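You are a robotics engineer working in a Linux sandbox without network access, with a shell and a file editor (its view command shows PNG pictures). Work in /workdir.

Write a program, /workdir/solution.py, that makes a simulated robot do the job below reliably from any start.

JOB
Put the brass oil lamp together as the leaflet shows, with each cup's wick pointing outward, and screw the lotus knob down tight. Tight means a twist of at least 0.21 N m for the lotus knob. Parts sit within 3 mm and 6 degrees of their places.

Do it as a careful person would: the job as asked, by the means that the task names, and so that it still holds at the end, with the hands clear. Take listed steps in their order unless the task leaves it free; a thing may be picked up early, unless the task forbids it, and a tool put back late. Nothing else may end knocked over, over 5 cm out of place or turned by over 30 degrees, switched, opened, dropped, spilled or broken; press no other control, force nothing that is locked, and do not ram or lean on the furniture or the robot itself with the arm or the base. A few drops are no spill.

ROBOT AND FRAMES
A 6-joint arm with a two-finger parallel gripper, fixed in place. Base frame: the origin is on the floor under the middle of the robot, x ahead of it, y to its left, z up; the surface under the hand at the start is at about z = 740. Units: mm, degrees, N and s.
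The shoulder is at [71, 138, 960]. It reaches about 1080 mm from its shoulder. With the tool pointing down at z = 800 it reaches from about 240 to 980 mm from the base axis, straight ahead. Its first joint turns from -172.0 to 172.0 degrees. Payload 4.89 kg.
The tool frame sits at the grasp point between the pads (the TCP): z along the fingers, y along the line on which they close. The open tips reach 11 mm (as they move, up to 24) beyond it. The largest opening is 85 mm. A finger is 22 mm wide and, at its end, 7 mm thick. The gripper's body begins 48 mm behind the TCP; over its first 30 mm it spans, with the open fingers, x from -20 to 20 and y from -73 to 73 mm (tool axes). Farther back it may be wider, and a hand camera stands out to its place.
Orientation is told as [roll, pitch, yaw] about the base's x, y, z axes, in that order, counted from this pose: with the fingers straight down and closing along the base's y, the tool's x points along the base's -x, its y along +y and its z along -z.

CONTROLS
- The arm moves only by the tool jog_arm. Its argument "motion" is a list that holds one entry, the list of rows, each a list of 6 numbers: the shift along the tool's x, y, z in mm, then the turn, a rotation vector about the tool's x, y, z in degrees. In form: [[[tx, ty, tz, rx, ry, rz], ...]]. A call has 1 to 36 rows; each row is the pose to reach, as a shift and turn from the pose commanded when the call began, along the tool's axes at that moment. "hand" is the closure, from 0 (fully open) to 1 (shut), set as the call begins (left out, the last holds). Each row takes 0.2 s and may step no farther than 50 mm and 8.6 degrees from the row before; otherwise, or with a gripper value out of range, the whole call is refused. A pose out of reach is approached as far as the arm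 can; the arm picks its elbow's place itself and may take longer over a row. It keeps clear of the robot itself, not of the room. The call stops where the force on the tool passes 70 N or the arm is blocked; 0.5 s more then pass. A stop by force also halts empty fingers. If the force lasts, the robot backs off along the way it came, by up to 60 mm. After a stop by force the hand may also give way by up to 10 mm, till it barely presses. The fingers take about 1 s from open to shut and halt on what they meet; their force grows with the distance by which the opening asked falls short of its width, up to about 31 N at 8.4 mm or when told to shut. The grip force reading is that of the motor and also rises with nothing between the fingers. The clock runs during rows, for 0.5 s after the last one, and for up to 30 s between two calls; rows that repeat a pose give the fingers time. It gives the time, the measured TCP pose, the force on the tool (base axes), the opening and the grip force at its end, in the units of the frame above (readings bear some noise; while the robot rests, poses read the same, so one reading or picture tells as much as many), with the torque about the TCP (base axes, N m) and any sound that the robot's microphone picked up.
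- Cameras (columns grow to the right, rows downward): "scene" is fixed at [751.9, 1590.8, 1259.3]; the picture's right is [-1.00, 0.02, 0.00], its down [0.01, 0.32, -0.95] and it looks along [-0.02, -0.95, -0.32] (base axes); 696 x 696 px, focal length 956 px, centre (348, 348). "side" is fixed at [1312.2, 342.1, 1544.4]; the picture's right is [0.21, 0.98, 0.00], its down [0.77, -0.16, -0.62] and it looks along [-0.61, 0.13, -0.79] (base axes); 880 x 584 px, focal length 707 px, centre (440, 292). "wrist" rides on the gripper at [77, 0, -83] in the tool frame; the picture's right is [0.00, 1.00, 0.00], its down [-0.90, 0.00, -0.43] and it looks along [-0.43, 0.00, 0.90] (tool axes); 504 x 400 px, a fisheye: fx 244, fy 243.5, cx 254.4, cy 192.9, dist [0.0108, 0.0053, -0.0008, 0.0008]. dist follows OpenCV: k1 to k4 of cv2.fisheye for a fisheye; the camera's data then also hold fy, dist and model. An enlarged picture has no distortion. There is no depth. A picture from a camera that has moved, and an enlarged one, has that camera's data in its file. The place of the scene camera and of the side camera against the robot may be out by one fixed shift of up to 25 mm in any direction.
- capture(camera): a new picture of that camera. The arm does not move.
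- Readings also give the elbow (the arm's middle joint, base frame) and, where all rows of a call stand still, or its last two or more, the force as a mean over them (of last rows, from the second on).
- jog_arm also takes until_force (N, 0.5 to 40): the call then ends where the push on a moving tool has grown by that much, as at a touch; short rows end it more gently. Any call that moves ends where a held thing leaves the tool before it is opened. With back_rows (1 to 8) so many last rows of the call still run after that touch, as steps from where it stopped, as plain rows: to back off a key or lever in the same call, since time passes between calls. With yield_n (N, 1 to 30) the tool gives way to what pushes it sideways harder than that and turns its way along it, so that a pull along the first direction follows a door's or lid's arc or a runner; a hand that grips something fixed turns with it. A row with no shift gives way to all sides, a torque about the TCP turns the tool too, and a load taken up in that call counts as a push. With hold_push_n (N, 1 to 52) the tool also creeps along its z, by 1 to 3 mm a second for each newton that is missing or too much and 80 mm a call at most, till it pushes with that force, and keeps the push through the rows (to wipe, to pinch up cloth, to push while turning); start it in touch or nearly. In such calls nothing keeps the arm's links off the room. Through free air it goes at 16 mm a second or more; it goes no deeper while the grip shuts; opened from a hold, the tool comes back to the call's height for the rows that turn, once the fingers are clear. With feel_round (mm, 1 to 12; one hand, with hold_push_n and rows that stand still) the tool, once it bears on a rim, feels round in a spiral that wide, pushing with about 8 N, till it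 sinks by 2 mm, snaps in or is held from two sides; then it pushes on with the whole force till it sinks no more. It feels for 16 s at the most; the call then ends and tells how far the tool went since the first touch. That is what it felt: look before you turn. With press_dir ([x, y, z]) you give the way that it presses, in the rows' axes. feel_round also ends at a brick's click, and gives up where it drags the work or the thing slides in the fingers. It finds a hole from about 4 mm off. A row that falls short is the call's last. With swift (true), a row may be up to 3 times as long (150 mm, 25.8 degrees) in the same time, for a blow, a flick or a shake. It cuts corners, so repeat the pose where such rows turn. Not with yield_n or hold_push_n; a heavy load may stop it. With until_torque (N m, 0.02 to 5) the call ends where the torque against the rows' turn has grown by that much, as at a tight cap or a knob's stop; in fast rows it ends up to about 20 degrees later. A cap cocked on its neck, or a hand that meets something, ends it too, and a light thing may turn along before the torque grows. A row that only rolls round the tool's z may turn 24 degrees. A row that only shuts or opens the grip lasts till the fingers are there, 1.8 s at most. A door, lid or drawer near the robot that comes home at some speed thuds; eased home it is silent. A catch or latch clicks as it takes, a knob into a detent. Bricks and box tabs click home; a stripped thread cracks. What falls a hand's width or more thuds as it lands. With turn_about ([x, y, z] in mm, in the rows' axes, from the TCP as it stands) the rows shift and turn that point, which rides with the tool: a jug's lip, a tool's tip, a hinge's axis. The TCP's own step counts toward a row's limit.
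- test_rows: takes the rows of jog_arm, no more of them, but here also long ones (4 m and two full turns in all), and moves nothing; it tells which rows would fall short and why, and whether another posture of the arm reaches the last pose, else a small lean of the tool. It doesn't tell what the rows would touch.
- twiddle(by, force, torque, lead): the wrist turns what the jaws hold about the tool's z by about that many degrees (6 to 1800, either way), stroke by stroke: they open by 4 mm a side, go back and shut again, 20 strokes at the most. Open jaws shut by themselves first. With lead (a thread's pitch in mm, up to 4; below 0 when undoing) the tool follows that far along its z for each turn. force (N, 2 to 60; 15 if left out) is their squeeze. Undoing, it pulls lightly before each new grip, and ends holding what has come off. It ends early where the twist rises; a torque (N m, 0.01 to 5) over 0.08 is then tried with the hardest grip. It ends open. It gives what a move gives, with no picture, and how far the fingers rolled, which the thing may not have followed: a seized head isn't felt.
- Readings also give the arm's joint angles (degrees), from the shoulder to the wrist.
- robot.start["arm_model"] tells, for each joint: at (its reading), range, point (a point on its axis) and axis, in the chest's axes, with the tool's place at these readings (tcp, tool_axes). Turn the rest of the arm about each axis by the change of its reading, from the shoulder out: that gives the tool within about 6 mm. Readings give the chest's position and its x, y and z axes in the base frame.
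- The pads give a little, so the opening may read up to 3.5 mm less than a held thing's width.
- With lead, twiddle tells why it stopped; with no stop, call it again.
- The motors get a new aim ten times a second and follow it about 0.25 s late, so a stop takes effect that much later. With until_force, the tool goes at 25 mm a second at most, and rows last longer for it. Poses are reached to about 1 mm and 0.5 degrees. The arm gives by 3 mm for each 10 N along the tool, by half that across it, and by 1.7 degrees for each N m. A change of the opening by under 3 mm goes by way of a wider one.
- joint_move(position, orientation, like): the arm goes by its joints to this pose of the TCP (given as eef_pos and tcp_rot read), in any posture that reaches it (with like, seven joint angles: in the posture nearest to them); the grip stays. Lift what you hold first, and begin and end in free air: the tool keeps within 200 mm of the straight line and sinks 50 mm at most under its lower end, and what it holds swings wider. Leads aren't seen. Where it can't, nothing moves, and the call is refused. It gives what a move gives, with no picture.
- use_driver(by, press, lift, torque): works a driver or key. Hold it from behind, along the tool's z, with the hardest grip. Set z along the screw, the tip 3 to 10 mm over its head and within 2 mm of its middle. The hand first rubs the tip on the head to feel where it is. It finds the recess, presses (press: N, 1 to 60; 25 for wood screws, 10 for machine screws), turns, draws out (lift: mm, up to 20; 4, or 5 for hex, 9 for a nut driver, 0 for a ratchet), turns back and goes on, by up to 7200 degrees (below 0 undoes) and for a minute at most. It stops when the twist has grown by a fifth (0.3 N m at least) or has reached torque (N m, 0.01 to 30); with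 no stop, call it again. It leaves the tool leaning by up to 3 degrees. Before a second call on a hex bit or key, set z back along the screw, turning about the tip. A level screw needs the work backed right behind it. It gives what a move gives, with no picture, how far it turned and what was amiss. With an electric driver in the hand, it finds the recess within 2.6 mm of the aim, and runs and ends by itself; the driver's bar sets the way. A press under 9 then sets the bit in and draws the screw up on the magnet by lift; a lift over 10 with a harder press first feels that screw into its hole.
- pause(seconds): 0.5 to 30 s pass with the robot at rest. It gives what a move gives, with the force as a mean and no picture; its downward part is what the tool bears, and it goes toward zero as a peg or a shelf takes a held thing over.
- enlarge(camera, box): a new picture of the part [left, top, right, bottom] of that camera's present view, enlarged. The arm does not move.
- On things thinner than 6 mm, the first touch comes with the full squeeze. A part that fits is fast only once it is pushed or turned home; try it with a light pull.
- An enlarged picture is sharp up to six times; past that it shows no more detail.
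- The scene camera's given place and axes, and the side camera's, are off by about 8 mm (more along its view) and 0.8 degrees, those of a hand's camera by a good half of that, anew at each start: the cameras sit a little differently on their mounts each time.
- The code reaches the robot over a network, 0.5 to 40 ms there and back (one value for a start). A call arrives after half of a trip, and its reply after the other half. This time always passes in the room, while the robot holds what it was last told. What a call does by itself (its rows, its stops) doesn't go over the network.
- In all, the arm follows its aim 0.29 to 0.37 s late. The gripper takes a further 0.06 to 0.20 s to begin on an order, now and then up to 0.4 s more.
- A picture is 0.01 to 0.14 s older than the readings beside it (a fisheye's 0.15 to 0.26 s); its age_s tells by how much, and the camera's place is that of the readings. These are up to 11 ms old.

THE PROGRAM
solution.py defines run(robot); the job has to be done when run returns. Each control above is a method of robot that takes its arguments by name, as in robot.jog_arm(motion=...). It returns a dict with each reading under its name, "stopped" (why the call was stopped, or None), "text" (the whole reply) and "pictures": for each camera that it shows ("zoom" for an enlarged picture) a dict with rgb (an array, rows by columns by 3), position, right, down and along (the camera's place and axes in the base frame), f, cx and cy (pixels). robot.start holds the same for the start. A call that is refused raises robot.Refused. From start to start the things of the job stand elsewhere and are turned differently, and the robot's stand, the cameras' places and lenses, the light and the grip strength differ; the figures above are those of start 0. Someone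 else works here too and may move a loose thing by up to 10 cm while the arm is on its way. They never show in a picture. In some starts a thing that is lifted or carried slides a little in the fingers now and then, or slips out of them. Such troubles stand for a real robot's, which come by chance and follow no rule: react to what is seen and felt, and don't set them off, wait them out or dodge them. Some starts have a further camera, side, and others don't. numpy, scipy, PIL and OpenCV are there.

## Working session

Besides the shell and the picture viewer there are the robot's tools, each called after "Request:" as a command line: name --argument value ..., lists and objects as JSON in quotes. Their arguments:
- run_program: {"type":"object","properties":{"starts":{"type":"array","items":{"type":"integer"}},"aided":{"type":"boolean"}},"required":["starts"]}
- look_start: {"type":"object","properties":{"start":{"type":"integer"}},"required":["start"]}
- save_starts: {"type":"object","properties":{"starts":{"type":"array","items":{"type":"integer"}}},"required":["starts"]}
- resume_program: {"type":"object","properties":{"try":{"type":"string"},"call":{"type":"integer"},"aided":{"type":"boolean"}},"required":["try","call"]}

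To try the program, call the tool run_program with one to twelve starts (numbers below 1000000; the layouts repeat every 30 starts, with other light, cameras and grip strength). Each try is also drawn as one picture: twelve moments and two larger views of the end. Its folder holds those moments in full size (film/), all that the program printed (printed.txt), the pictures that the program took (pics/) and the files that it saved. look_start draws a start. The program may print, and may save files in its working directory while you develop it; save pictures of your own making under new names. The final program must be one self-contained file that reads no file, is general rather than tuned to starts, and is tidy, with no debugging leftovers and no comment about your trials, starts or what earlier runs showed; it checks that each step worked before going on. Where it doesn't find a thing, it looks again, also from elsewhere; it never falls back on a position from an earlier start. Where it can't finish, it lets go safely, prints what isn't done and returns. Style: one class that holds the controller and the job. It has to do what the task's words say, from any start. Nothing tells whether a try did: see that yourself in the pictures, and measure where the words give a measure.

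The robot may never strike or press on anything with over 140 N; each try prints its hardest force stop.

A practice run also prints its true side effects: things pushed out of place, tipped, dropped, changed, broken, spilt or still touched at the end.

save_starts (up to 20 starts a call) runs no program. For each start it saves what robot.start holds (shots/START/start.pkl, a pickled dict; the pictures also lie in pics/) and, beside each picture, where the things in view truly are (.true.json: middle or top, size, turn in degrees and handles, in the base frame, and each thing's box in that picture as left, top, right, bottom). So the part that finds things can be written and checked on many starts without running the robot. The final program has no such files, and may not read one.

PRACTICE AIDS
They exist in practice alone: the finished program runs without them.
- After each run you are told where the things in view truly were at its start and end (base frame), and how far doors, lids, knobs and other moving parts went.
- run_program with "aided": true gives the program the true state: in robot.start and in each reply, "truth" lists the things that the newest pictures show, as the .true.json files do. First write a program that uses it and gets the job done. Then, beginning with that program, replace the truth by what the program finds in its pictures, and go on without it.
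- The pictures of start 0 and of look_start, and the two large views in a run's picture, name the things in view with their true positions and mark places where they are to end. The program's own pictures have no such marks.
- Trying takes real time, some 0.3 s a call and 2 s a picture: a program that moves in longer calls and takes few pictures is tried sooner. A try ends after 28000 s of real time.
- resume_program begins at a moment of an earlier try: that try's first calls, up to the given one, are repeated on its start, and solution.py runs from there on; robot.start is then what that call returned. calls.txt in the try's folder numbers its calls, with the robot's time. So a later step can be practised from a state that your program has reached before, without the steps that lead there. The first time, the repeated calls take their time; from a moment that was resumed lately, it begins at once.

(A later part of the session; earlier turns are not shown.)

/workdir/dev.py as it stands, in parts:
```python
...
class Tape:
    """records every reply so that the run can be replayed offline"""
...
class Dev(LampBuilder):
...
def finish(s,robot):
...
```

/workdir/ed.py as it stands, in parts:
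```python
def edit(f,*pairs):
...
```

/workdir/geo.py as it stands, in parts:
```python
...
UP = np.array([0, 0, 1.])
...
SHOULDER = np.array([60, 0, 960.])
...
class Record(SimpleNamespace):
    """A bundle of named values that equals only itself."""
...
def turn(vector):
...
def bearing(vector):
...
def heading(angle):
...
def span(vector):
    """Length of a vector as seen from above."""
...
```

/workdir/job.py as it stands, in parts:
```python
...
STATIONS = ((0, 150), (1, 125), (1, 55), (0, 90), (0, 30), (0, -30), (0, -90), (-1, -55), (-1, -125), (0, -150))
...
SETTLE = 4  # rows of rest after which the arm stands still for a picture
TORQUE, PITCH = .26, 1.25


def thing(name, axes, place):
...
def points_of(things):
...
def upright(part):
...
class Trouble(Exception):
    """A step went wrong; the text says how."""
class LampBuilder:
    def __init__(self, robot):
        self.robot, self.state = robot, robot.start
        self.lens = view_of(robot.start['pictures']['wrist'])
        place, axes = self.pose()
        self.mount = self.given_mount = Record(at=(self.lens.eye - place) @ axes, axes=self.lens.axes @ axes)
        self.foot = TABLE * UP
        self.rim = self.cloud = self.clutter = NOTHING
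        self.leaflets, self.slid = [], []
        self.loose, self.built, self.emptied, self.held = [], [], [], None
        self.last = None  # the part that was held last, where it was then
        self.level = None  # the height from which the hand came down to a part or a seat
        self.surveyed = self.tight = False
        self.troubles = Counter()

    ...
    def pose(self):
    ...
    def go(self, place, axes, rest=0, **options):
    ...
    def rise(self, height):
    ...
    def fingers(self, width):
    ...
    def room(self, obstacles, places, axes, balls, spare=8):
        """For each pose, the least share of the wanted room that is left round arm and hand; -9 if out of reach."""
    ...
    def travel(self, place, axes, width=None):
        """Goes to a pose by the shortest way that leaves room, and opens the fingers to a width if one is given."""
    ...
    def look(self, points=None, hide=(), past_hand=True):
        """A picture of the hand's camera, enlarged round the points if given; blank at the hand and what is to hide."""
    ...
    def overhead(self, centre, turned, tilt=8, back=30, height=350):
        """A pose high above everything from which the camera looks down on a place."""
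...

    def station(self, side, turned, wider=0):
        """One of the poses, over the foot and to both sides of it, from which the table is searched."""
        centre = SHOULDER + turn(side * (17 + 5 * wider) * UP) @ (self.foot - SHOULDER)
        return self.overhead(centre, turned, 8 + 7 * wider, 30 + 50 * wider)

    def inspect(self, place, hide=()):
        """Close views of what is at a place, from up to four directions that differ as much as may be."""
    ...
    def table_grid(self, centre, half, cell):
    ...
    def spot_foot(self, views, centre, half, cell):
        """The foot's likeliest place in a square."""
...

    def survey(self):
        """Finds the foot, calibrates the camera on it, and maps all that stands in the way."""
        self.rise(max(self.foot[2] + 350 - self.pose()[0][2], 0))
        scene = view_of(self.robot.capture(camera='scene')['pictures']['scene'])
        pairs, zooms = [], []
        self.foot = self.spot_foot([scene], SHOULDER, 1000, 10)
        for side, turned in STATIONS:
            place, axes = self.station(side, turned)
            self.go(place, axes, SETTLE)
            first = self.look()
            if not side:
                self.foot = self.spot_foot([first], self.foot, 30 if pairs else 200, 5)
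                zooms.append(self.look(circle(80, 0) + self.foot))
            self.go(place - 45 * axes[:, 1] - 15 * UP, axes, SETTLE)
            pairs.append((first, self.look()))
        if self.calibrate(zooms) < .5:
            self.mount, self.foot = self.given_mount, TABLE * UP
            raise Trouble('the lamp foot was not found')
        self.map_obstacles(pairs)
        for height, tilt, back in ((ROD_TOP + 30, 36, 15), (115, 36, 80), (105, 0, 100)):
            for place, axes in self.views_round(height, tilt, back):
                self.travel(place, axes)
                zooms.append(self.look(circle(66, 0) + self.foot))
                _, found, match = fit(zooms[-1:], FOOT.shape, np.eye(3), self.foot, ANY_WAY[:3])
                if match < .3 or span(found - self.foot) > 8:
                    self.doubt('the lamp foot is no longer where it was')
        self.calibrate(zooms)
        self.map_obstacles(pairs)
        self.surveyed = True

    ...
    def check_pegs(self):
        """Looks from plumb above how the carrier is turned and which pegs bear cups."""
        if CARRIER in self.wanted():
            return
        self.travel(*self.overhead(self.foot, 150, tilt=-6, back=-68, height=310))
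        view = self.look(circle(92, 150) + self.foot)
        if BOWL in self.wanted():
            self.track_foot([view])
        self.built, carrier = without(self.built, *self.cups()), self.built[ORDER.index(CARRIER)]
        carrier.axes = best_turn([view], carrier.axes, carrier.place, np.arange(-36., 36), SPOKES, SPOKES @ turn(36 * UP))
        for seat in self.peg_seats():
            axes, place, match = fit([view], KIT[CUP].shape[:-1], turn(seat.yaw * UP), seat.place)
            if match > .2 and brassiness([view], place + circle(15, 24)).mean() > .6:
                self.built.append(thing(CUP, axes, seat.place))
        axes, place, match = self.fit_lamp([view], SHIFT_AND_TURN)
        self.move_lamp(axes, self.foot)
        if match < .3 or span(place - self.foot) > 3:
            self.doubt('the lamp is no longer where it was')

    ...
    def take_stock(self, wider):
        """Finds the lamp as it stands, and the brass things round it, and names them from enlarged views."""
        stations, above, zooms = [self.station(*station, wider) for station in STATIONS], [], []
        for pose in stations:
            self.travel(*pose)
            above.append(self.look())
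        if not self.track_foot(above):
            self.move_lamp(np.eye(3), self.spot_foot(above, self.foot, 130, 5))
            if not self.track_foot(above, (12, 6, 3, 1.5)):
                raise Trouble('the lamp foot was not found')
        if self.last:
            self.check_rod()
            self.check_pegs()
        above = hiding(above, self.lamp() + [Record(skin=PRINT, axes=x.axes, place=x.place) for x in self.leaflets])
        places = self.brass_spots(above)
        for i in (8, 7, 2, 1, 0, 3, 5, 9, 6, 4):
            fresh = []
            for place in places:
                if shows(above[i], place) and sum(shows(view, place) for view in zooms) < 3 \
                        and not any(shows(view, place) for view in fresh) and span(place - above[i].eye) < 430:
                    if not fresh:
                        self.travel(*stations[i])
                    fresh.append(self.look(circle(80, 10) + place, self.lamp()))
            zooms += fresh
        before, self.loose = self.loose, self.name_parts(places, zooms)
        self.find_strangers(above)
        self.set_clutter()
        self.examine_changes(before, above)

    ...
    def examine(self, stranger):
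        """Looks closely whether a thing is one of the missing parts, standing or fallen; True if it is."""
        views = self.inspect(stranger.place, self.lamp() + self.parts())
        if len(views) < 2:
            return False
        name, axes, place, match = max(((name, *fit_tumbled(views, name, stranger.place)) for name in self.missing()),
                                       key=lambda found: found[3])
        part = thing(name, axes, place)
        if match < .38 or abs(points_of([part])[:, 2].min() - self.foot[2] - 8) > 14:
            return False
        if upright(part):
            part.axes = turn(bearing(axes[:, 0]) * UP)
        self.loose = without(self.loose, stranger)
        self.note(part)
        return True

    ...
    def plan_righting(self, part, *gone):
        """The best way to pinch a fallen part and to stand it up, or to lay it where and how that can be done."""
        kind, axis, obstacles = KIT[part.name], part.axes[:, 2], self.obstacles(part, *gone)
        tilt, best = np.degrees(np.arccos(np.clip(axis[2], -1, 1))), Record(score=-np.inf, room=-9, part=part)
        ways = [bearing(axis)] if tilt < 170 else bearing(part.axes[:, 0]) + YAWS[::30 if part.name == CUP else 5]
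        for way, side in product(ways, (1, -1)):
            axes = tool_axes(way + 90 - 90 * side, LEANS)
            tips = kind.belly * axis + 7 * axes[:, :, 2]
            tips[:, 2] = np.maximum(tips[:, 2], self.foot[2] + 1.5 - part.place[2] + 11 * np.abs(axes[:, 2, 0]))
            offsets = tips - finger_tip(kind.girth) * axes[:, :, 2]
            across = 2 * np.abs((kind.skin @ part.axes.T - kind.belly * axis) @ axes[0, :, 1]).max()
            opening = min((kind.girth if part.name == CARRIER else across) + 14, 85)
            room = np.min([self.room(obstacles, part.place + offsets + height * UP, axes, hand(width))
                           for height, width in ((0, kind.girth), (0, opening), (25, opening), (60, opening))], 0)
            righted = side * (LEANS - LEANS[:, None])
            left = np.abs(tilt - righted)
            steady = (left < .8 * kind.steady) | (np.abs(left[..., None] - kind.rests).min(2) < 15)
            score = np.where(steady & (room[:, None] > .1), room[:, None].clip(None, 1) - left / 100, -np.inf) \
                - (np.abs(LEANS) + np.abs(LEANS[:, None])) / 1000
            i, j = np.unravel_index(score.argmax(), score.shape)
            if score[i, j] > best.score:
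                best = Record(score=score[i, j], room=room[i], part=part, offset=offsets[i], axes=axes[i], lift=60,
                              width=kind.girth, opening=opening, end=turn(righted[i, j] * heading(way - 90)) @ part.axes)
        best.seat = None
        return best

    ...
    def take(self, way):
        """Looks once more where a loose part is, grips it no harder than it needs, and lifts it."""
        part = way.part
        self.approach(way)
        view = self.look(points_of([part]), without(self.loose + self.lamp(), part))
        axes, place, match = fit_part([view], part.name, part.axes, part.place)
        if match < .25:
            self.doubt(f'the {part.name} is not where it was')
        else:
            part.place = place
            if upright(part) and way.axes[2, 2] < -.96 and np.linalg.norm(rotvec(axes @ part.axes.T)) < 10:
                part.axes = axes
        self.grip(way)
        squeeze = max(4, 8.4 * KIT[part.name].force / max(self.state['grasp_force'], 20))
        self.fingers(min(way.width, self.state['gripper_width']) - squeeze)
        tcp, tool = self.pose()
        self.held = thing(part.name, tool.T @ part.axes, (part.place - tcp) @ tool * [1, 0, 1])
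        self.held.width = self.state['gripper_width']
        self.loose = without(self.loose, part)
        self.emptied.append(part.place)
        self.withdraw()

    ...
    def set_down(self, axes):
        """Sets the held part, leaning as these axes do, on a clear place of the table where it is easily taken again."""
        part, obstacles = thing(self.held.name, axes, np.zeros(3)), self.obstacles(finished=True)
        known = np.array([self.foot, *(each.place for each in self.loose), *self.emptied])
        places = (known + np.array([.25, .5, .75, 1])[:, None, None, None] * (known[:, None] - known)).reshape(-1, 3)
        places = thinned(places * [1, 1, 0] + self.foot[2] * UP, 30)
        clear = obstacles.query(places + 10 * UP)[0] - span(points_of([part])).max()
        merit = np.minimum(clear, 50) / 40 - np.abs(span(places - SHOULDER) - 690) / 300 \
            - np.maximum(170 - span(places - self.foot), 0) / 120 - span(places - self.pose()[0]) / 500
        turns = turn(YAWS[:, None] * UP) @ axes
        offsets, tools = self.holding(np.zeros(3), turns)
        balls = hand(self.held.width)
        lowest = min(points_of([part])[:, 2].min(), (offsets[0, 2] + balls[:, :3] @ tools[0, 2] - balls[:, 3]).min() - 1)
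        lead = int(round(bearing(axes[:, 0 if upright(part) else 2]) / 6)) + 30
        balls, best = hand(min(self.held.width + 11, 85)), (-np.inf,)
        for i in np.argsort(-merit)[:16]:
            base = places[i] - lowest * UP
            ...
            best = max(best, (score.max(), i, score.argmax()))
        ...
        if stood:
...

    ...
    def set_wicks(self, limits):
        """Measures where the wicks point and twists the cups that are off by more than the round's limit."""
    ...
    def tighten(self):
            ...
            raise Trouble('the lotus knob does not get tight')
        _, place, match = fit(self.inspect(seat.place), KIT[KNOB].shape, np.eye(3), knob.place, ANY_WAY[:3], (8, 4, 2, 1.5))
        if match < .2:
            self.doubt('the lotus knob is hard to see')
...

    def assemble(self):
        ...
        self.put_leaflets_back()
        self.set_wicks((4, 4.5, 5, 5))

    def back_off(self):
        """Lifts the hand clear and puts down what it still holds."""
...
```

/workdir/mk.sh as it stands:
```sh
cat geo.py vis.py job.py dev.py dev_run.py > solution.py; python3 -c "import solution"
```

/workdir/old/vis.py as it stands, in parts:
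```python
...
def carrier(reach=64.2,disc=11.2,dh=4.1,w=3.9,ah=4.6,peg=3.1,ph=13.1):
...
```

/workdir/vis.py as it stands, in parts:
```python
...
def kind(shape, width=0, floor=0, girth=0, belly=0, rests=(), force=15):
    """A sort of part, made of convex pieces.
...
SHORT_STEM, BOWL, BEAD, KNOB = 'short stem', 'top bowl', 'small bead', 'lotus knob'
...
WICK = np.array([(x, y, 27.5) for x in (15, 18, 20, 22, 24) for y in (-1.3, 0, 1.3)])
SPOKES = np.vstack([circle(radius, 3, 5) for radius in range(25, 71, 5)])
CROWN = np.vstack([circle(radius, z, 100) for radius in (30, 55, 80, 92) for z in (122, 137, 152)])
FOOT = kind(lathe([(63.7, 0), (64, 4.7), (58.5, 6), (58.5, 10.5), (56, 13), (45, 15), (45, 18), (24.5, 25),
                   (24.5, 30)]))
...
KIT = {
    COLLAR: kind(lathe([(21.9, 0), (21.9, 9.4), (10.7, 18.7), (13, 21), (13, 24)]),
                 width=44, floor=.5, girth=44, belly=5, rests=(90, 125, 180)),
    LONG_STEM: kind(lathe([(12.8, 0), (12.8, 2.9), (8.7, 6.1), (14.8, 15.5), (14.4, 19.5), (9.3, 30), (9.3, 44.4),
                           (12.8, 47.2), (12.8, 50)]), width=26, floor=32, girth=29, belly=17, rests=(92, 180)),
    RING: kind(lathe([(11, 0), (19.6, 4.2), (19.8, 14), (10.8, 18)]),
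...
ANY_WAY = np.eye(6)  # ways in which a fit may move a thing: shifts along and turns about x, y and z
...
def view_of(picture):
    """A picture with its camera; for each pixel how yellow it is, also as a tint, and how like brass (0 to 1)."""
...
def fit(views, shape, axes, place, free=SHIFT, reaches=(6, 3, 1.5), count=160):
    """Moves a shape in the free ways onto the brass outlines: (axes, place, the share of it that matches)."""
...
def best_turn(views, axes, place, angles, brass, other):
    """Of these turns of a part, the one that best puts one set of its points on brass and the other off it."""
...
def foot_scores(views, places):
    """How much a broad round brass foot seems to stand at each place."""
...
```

```bash
cd /workdir; cat dev.py dev_run.py ed.py rp.py t42.py harness.py t52.py
```

```text
import pickle,time,os,traceback
class Tape:
    """records every reply so that the run can be replayed offline"""
    def __init__(s,robot): s.r=robot; s.start=robot.start; s.Refused=robot.Refused; s.log=[]; s.truth={}; s.see(robot.start); s.out=None
    def see(s,r):
        for t in r.get('truth') or []:
            old=[k for k in s.truth if k[0]==t['name'] and (t['name'] not in('oil cup','leaflet') or span(np.array(k[1])-t['centre'])<30)]
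            for k in old: del s.truth[k]
            s.truth[t['name'],tuple(t['centre'])]=t
    def __getattr__(s,n):
        def call(**k):
            r=getattr(s.r,n)(**k); s.see(r); s.log.append((n,k,r) if not s.out else None); s.out and pickle.dump((n,k,r),s.out); return r
        return call
def R(x,n=1): return np.round(np.asarray(x,float),n).tolist()
def org(t): return np.array(t['centre'])-6*(t['name']==CARRIER)*heading(t['yaw']-90)-6.5*(t['name']==CUP)*heading(t['yaw'])
LINES=[]; SNAPS={}; CUR=[]
def log(*o):
    s=CUR[0]
    if s.robot.out and len(LINES)%10==0: open('log.txt','w').write('\n'.join(LINES)+'\n')
    LINES.append(' '.join(map(str,(f'[{s.n()} {s.state["clock"]:.0f}s]',*o))))
_fit,_fit_part,_fit_tumbled=fit,fit_part,fit_tumbled
import sys
def caller(): return sys._getframe(2).f_code.co_name
def fit(views,shape,axes,place,*a,**k):
    f=_fit(views,shape,axes,place,*a,**k); c=caller()
    if c in('track_foot','fit_lamp','tighten','check_grip','check_pegs'):
        t=f'{c[-4:]}{R(f[1]-place)}' + (f'r{R(rotvec(f[0]@axes.T)[2])}' if c=='fit_lamp' else '')+f'm{f[2]:.2f}'
        if c=='check_pegs': t=f'c{f[2]:.2f}/{brassiness(views,f[1]+circle(15,24)).mean():.2f}'
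        LINES[-1]+=' '+t.replace(', ',',')
    return f
def fit_part(views,name,axes,place,*a,**k):
    f=_fit_part(views,name,axes,place,*a,**k); c=caller(); s=CUR[0]
    if c=='take': log('seen',R(f[1]-place,2),R(f[2],2),'dyaw',R(rotvec(f[0]@axes.T)[2]))
    if c=='set_wicks':
        t=s.near(CUP,f[1]); LINES[-1]+=f" w{wrap(bearing(f[0][:,0])-bearing(f[1]-s.foot)):.1f}"+(f"(t{wrap(t['yaw']-bearing(f[1]-s.foot)):.1f})" if t else '')
    return f
def fit_tumbled(views,name,place):
    f=_fit_tumbled(views,name,place); t=CUR[0].near(name,f[1])
    log('tumbled',name,len(views),R(f[1]),'tilt',R(np.degrees(np.arccos(min(f[0][2,2],1))),0),'m',R(f[2],2),t and (t['centre'],t['tilt'])); return f
import io
class Pk(pickle.Pickler):
    def persistent_id(s,o): return 'R' if o is Record else None
class Un(pickle.Unpickler):
    def persistent_load(s,i): return Record
class Dev(LampBuilder):
    base=0
    def __init__(s,r): super().__init__(r); CUR[:]=[s]; log('start')
    def n(s): return s.base+len(s.robot.log)
    def snap(s): f=io.BytesIO(); Pk(f).dump({k:v for k,v in s.__dict__.items() if k not in('robot','base')}); SNAPS[s.n()]=f.getvalue()
    def near(s,name,p):
        ts=[t for t in s.robot.truth.values() if t['name']==name]
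        return min(ts,key=lambda t:np.linalg.norm(org(t)-p)) if ts else None
    def survey(s): s.tr(super().survey)
    def assemble(s): s.tr(super().assemble)
    def tr(s,f,*a):
        try: f(*a)
        except Trouble: raise
        except Exception: log('EXC',traceback.format_exc()); print('EXC',traceback.format_exc()[-400:]); raise
    def back_off(s): log('TROUBLE',list(s.troubles.items())[-3:],s.state['stopped']); s.snap(); super().back_off()
    def take_stock(s,wider):
        s.snap(); log('stock begins'); s.tr(super().take_stock,wider); s.snap(); T=list(s.robot.truth.values()); o=[]
        for p in s.loose if T else ():
            t=min(T,key=lambda t:span(org(t)-p.place))
            if upright(p) and (p.name or t['name'] in KIT and t['tilt']<5) and (p.name!=t['name'] or span(org(t)-p.place)>2.5 or p.name==CUP and abs(wrap(bearing(p.axes[:,0])-t['yaw']))>5): o+=['WRONG',p.name,R(p.place),R(bearing(p.axes[:,0])),t['name'],t['centre'],t['yaw'],t['tilt']]
        log('stock',len(s.loose),'missing',s.missing(),*o)
        if o: print(*o)
    def take(s,way):
        s.snap(); log('take',way.part.name,R(way.part.place,0),'room',R(way.room,2),'tilt',R(-np.degrees(np.arcsin(way.axes[2,0]))*1,0),'yaw',R(bearing(way.axes[:,1])-90,0),'' if upright(way.part) else f'FALLEN {way.part.axes[2,2]:.2f}>{way.end[2,2]:.2f}')
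        super().take(way); LINES[-1]+=f" held {s.state['gripper_width']} {s.state['grasp_force']}"
    def grip(s,way):
        try: super().grip(way)
        finally: LINES[-1]+=f" grip {s.state['gripper_width']} {s.state['wrist_force']}"
    def sink(s,place,axes,force=4,gentle=9):
        ok=super().sink(place,axes,force,gentle); c=caller2()
        if c in('enter','put') and (gentle or not ok or c=='put'): log(c,'miss',R(s.pose()[0]-place),s.state['wrist_force'],'' if ok else 'STOP')
        return ok
    def put(s,seat,axes):
        log('put',s.held.name,R(seat.place,0),seat.depth); super().put(seat,axes)
    def check_rod(s):
        log('rod'); n=len(s.built); super().check_rod()
        if len(s.built)>n:
            b=s.built[-1]; t=s.near(b.name,b.place); LINES[-1]+=f" ON {b.name} {t and (t['tilt'],t['foot_top_z'][0])}"
        s.snap()
    def slide(s,l,pinch,axes,place):
        s.snap(); log('SLIDE',R((place-l.place)@l.axes,0),R(rotvec(axes@l.axes.T)[2],0),'pinch',pinch.at[1])
        try: super().slide(l,pinch,axes,place)
        finally:
            s.look(); t=s.near('leaflet',l.place+52*l.axes[:,0]+133*UP); log('slid',R(l.place+52*l.axes[:,0],0),R(bearing(l.axes[:,1]),0),t and (t['centre'],t['yaw'],t['tilt']))
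    def check_pegs(s):
        log('pegs'); super().check_pegs(); s.snap()
    def screw(s,angle):
        r=super().screw(angle); log('screw',angle,r,s.state['eef_pos'][2],s.state.get('fingers rolled'),s.state['stopped']); return r
    def orbit(s,pose,centre,a,b,**k):
        r=super().orbit(pose,centre,a,b,**k)
        if k or a==0: log('orbit',R(a),R(b),r,R(wrap(bearing(s.pose()[1][:,1])-bearing(pose[1][:,1]))),s.state['wrist_force'],s.state['wrist_torque'])
        return r
def caller2(): return sys._getframe(2).f_code.co_name
def finish(s,robot):
    s.robot.out.close()
    open('log.txt','w').write('\n'.join(LINES)+'\n'); print('built',len(s.built),'tight',s.tight,'calls',s.n())
    pickle.dump(dict(start=robot.start,log=None,truth=list(s.robot.truth.values()),snaps=SNAPS),open('tape.pkl','wb'))
def resumed(robot,run,n):
    s=Dev.__new__(Dev); s.__dict__.update(Un(io.BytesIO(pickle.load(open(f'/workdir/runs/{run}/tape.pkl','rb'))['snaps'][n])).load())
    s.robot=Tape(robot); s.base=n; CUR[:]=[s]
    if 'eef_pos' in robot.start: s.state=robot.start
    log('resumed'); return s
def run(robot):
    s=Dev(Tape(robot)); s.robot.out=open('calls.pkl','wb')
    try: s.build()
    except Exception: print(traceback.format_exc()[-700:])
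    finally: finish(s,robot)
def edit(f,*pairs):
    s=open(f).read()
    for a,b in zip(pairs[::2],pairs[1::2]):
        assert s.count(a)==1,(f,s.count(a),a)
        s=s.replace(a,b)
    open(f,'w').write(s)
def between(f,a,b,new):
    s=open(f).read(); i=s.index(a); j=s.index(b,i) if b else len(s)
    open(f,'w').write(s[:i]+new+s[j:])
"""offline replay of a tape from a snap: at(run,n) -> Dev whose robot replays calls n.."""
import pickle,sys,numpy as np,importlib
def load(run):
    T=pickle.load(open(f'/workdir/runs/{run}/tape.pkl','rb'))
    if T['log'] is None:
        T['log']=[]; f=open(f'/workdir/runs/{run}/calls.pkl','rb')
        while f.peek(1): T['log'].append(pickle.load(f))
    return T
class End(Exception): pass
class Fake:
    class Refused(Exception): pass
    def __init__(s,T,n): s.T=T; s.i=n; s.start=T['start']
    def __getattr__(s,name):
        def call(**k):
            if s.i>=len(s.T['log']): raise End()
            nm,kk,r=s.T['log'][s.i]
            if nm!=name: raise End(f'diverged at {s.i}: {name} vs {nm}')
            s.i+=1; return r
        return call
def at(S,T,n):
    s=S.Dev.__new__(S.Dev)
    class U(pickle.Unpickler):
        def persistent_load(self,i): return S.Record
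        def find_class(self,m,c):
            try: return super().find_class(m,c)
            except Exception: return getattr(S,c)
    import io
    s.__dict__.update(U(io.BytesIO(T['snaps'][n])).load()); s.robot=S.Tape(Fake(T,n)); s.base=n; S.CUR[:]=[s]; S.log('replay')
    for _,_,r in T['log'][:n]: s.robot.see(r)
    return s
"""smoke test: runs solution.py (as the tool does) against a tape"""
import runpy,rp,sys,os,types
G=runpy.run_path('/workdir/solution.py'); T=rp.load(sys.argv[1]); os.chdir('/tmp')
G['run'](rp.Fake(T,0)); print(open('log.txt').read()[-1500:])
"""plans whole jobs offline with the true layouts"""
import time
from replay import *
from summ2 import things
LF=pickle.load(open('leaflets.pkl','rb'))
MAPS={int(k.split('start')[1]):v for k,v in pickle.load(open('v/clouds2.pkl','rb')).items()}
def sheet(t,foot):
    n=heading(t['yaw']+90); c=np.array(t['centre'])
    if (foot-c)@n<0: n=-n
    return Record(name='leaflet',axes=turn(bearing(n)*UP),place=c*[1,1,0]+740*UP-52*n,skin=np.r_[BOARD,SOLE])
class Sim(LampBuilder):
    def __init__(s,st):
        th=things(st); s.foot=origin([t for t in th if t['name']=='lamp foot'][0])
        s.leaflets=[sheet(t,s.foot) for t in LF[st%30]]; s.slid=[]
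        s.clutter=np.vstack([NOTHING]+[np.vstack([circle(t['size'][0]/2,z,24) for z in np.arange(745,t['foot_top_z'][1]+1,5)])+np.array(t['centre'])*[1,1,0] for t in th if t['name'] not in KIT and t['name'] not in('leaflet','lamp foot')])
        s.loose=[thing(t['name'],turn((t['yaw']-90*(t['name']==CARRIER))*UP),origin(t)) for t in th if t['name'] in KIT]
        s.built=[]; s.held=None; s.last=None; s.emptied=[]; s.troubles=Counter(); s.tight=False; s.level=None; s.out=[]; s.low=9
        s.rim=ConvexHull(np.r_[points_of(s.loose+s.leaflets),s.clutter][:,:2]).equations; s.rim[:,2]-=15
        if st in MAPS:
            import replay; replay.stereo=lambda c:c.astype(float); s.aimed=lambda v:v; s.map_obstacles([[c] for c in MAPS[st][0]])
        s.p=s.overhead(s.foot,0); s.state={'gripper_width':85}
    def pose(s): return s.p
    def go(s,p,a,rest=0,hand=None):
        if hand is not None: s.state['gripper_width']=85*(1-hand)
        pl,ax=leg(s.p,(p,a),mm=10,degrees=3)
        if sys._getframe(1).f_code.co_name=='travel':
            r=s.room(s.obstacles(),pl,ax,s.body(),0).min()
            if r<.8: s.out.append(f'(path {r:.1f})')
        s.p=(p,a)
    def take(s,way):
        if way.room<.95: s.out.append(f'{way.part.name} r{span(way.part.place-SHOULDER):.0f} room {way.room:.2f} t{-np.degrees(np.arcsin(way.axes[2,0])):.0f}')
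        s.approach(way); part=way.part; s.p=(part.place+way.offset,way.axes); s.state['gripper_width']=way.width; tcp,tool=s.p
        s.held=thing(part.name,tool.T@part.axes,(part.place-tcp)@tool); s.held.width=way.width
        s.loose=without(s.loose,part); s.emptied.append(part.place); s.withdraw()
    def put(s,seat,axes):
        s.travel(*s.holding(seat.place+(max(seat.depth,10)+25)*UP,axes))
        if seat.depth: s.built.append(thing(s.held.name,axes,seat.place))
        else: s.out.append(f'aside {s.held.name} {span(seat.place-s.emptied[-1]):.0f}')
        s.held=None; s.state['gripper_width']+=11
    def slide(s,l,pinch,axes,place):
        s.out.append(f'SLIDE {np.round((place-l.place)@l.axes)[:2]} {rotvec(axes@l.axes.T)[2]:.0f} pinch {pinch.at[1]} inland {s.inland((place+64*axes[:,0])[None])[0]:.0f}')
        s.travel(l.place+l.axes@pinch.at+70*UP,l.axes@pinch.axes,70); l.axes,l.place=axes,place; s.p=(place+axes@pinch.at+70*UP,axes@pinch.axes)
    def shift_leaflet(s,l,way):
        t=time.time(); r=super().shift_leaflet(l,way); s.out.append(f'({r} {time.time()-t:.0f}s)'); return r
    def check_rod(s): s.travel(*s.overhead(s.foot,60))
    def check_pegs(s): s.travel(*s.overhead(s.foot,150,tilt=-6,back=-68,height=310))
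    def set_wicks(s,l):
        r=min(s.plan([c]).room for c in s.cups())
        if r<.7: s.out.append(f'twist{len(l)} room {r:.1f}')
    def tighten(s):
        knob=s.built[-1]; knob.place=knob.place+4*UP; t=s.knob_tilts(); w=s.plan([knob],tilts=t); s.approach(w); s.tight=True
        if t[0] or w.room<1: s.out.append(f'knob tilt {t} {w.room:.1f}')
if __name__=='__main__':
  for st in map(int,sys.argv[1:]):
    s=Sim(st); t0=time.time()
    try: s.assemble()
    except Trouble as e: s.out.append('TROUBLE '+str(e))
    print(st,f'r{span(s.foot-SHOULDER):.0f} {time.time()-t0:.0f}s','; '.join(s.out),flush=True)
import pickle,glob,json,os,re,numpy as np,solution as S,rp
from solution import *
s=LampBuilder.__new__(LampBuilder); s.foot=TABLE*UP
g=s.table_grid(SHOULDER,1000,10).reshape(-1,3); g=g[(span(g-SHOULDER)>250)&(span(g-SHOULDER)<1000)]
items=[]
for r in sorted(glob.glob('runs/03[1-5]_*')):
    if os.path.exists(r+'/tape.pkl'):
        T=rp.load(os.path.basename(r)); st=T['start']; foot=[t for t in T['truth'] if t['name']=='lamp foot'][0]['centre']
        sc=[x for x in T['log'][:3] if x[0]=='capture'][0][2]['pictures']['scene']
        o=[]
        for vs in ([view_of(sc)],[view_of(st['pictures']['wrist'])]):
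            q=np.concatenate([foot_scores(vs,x) for x in np.array_split(g,8)]); d=span(g-foot)
            o.append(f'{q[d<120].max():.2f}/{q[d>180].max():.2f}')
        print(r[5:],*o,int(wrap(bearing(np.array(foot)-SHOULDER)-bearing(np.array(st['eef_pos'])-SHOULDER))),int(span(np.array(st['eef_pos'])-SHOULDER)),end=' | ')
```

```bash
cd /workdir; mkdir -p old; cp job.py old/job_035.py; cp vis.py old/vis_035.py; cp geo.py old/geo_035.py
python3 - <<'E'
from ed import edit
edit('job.py',
"""        squeeze = max(4, 8.4 * KIT[part.name].force / max(self.state['grasp_force'], 20))
        self.fingers(min(way.width, self.state['gripper_width']) - squeeze)
""",
"""        if upright(part):
            squeeze = max(4, 8.4 * KIT[part.name].force / max(self.state['grasp_force'], 20))
            self.fingers(min(way.width, self.state['gripper_width']) - squeeze)
""",
"""Looks once more where a loose part is, grips it no harder than it needs, and lifts it.""",
"""Looks once more where a loose part is, grips it (a standing one no harder than it needs) and lifts it.""",
"""    def survey(self):
        \"\"\"Finds the foot, calibrates the camera on it, and maps all that stands in the way.\"\"\"
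        self.rise(max(self.foot[2] + 350 - self.pose()[0][2], 0))
        scene = view_of(self.robot.capture(camera='scene')['pictures']['scene'])
        pairs, zooms = [], []
        self.foot = self.spot_foot([scene], SHOULDER, 1000, 10)
""",
"""    def wide_views(self):
        \"\"\"Views of the whole table: the fixed camera's or, once the foot was missed, the hand's from all round.\"\"\"
        missed, views = self.troubles[0, NO_FOOT], []
        if not missed:
            return [view_of(self.robot.capture(camera='scene')['pictures']['scene'])]
        ahead = SHOULDER + 550 * heading(bearing(self.robot.start['eef_pos'] - SHOULDER))
        for side, turned in STATIONS:
            self.go(*self.station(ahead, side, turned, missed - 1), SETTLE)
            views.append(self.look())
        return views

    def survey(self):
        \"\"\"Finds the foot, calibrates the camera on it, and maps all that stands in the way.\"\"\"
        self.rise(max(self.foot[2] + 350 - self.pose()[0][2], 0))
        self.foot = self.spot_foot(self.wide_views(), SHOULDER, 1000, 10)
        pairs, zooms = [], []
""",
"""    def station(self, side, turned, wider=0):
        \"\"\"One of the poses, over the foot and to both sides of it, from which the table is searched.\"\"\"
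        centre = SHOULDER + turn(side * (17 + 5 * wider) * UP) @ (self.foot - SHOULDER)
""",
"""    def station(self, middle, side, turned, wider=0):
        \"\"\"One of the poses, over a place and to both sides of it, from which the table is searched.\"\"\"
        centre = SHOULDER + turn(side * (17 + 5 * wider) * UP) @ (middle - SHOULDER)
""",
"place, axes = self.station(side, turned)","place, axes = self.station(self.foot, side, turned)",
"[self.station(*station, wider) for station in STATIONS], [], []","[self.station(self.foot, *station, wider) for station in STATIONS], [], []",
"""TABLE * UP
            raise Trouble('the lamp foot was not found')""","""TABLE * UP
            raise Trouble(NO_FOOT)""",
"""                raise Trouble('the lamp foot was not found')""","""                raise Trouble(NO_FOOT)""",
"TORQUE, PITCH = .26, 1.25\n","TORQUE, PITCH = .26, 1.25\nNO_FOOT = 'the lamp foot was not found'\n",
"""        self.set_wicks((4, 4.5, 5, 5))
""","""        self.set_wicks((4, 4.5, 5, 5))
        self.travel(*self.overhead(self.foot, 90, height=450))
""")
E
sh mk.sh; awk 'length>120{print FILENAME": "FNR": "length}' geo.py vis.py job.py; python3 -m pyflakes geo.py 2>&1 | head; cat dev_survey.py
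```

```text
job.py: 433: 122
job.py: 620: 121
job.py: 728: 121
job.py: 739: 121
job.py: 928: 124
python3.13: No module named pyflakes
import pickle,time
class Tape:
    """records every reply so that the run can be replayed offline"""
    def __init__(s,robot): s.r=robot; s.start=robot.start; s.Refused=robot.Refused; s.log=[]; s.truth={}; s.see(robot.start)
    def see(s,r):
        for t in r.get('truth') or []:
            old=[k for k in s.truth if k[0]==t['name'] and (t['name'] not in('oil cup','leaflet') or span(np.array(k[1])-t['centre'])<30)]
            for k in old: del s.truth[k]
            s.truth[t['name'],tuple(t['centre'])]=t
    def __getattr__(s,n):
        def call(**k):
            r=getattr(s.r,n)(**k); s.see(r); s.log.append((n,k,r)); return r
        return call
def run(robot):
    T=Tape(robot); s=LampBuilder(T)
    try: s.survey()
    finally: pickle.dump(dict(start=robot.start,log=T.log,truth=list(T.truth.values())),open('tape.pkl','wb'))
    print(s.foot.round(1),[t.name for t in s.loose if t.name].__len__(),len(s.loose),s.state['clock'],[l for l in s.state['text'].split('\n') if 'hardest' in l])
```

```bash
cd /workdir
python3 - <<'E'
from ed import edit
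edit('job.py',
"""        carrier.axes = best_turn([view], carrier.axes, carrier.place, np.arange(-36., 36), SPOKES, SPOKES @ turn(36 * UP))
""","""        carrier.axes = best_turn([view], carrier.axes, carrier.place, np.arange(-36., 36), SPOKES, SPOKE_GAPS)
""",
"""                best = Record(score=score[i, j], room=room[i], part=part, offset=offsets[i], axes=axes[i], lift=60,
                              width=kind.girth, opening=opening, end=turn(righted[i, j] * heading(way - 90)) @ part.axes)
""","""                end = turn(righted[i, j] * heading(way - 90)) @ part.axes
                best = Record(score=score[i, j], room=room[i], part=part, offset=offsets[i], axes=axes[i], lift=60,
                              width=kind.girth, opening=opening, end=end)
""",
"Sets the held part, leaning as these axes do, on a clear place of the table where it is easily taken again.",
"Sets the held part, leaning as these axes do, on a clear place of the table that is easy to reach.",
"""        lowest = min(points_of([part])[:, 2].min(), (offsets[0, 2] + balls[:, :3] @ tools[0, 2] - balls[:, 3]).min() - 1)
""","""        underside = offsets[0, 2] + balls[:, :3] @ tools[0, 2] - balls[:, 3]
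        lowest = min(points_of([part])[:, 2].min(), underside.min() - 1)
""",
"""        _, place, match = fit(self.inspect(seat.place), KIT[KNOB].shape, np.eye(3), knob.place, ANY_WAY[:3], (8, 4, 2, 1.5))
""","""        views = self.inspect(seat.place)
        _, place, match = fit(views, KIT[KNOB].shape, np.eye(3), knob.place, ANY_WAY[:3], (8, 4, 2, 1.5))
""")
edit('vis.py',"SPOKES, SPOKES @ turn(36 * UP))","SPOKES, SPOKE_GAPS)",
"for radius in range(25, 71, 5)])\n","for radius in range(25, 71, 5)])\nSPOKE_GAPS = SPOKES @ turn(36 * UP)\n")
E
awk 'length>120{print FILENAME": "FNR": "length}' geo.py vis.py job.py
cat > dev_fb.py <<'E'
def run(robot):
    s=Dev(Tape(robot)); s.robot.out=open('calls.pkl','wb')
    s.troubles[0,NO_FOOT]=FORCED[0]
    try:
        f=s.spot_foot
        def spy(views,centre,half,cell):
            p=f(views,centre,half,cell)
            if half>500:
                g=s.table_grid(SHOULDER,1000,10).reshape(-1,3); g=g[(span(g-SHOULDER)>250)&(span(g-SHOULDER)<1000)]
                q=np.concatenate([foot_scores(views,x) for x in np.array_split(g,8)]); d=span(g-p)
                print('rough',p,f'{q[d<120].max():.2f}/{q[d>180].max():.2f}')
            return p
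        s.spot_foot=spy
        s.survey(); del s.spot_foot; print('foot',s.foot.round(1),s.state['clock'])
    except Exception: print(traceback.format_exc()[-700:])
    finally: s.__dict__.pop('spot_foot',0); finish(s,robot)
FORCED=[1]
E
cat geo.py vis.py job.py dev.py dev_fb.py > solution.py; python3 -c "import solution"
```

```text
(no output)
```

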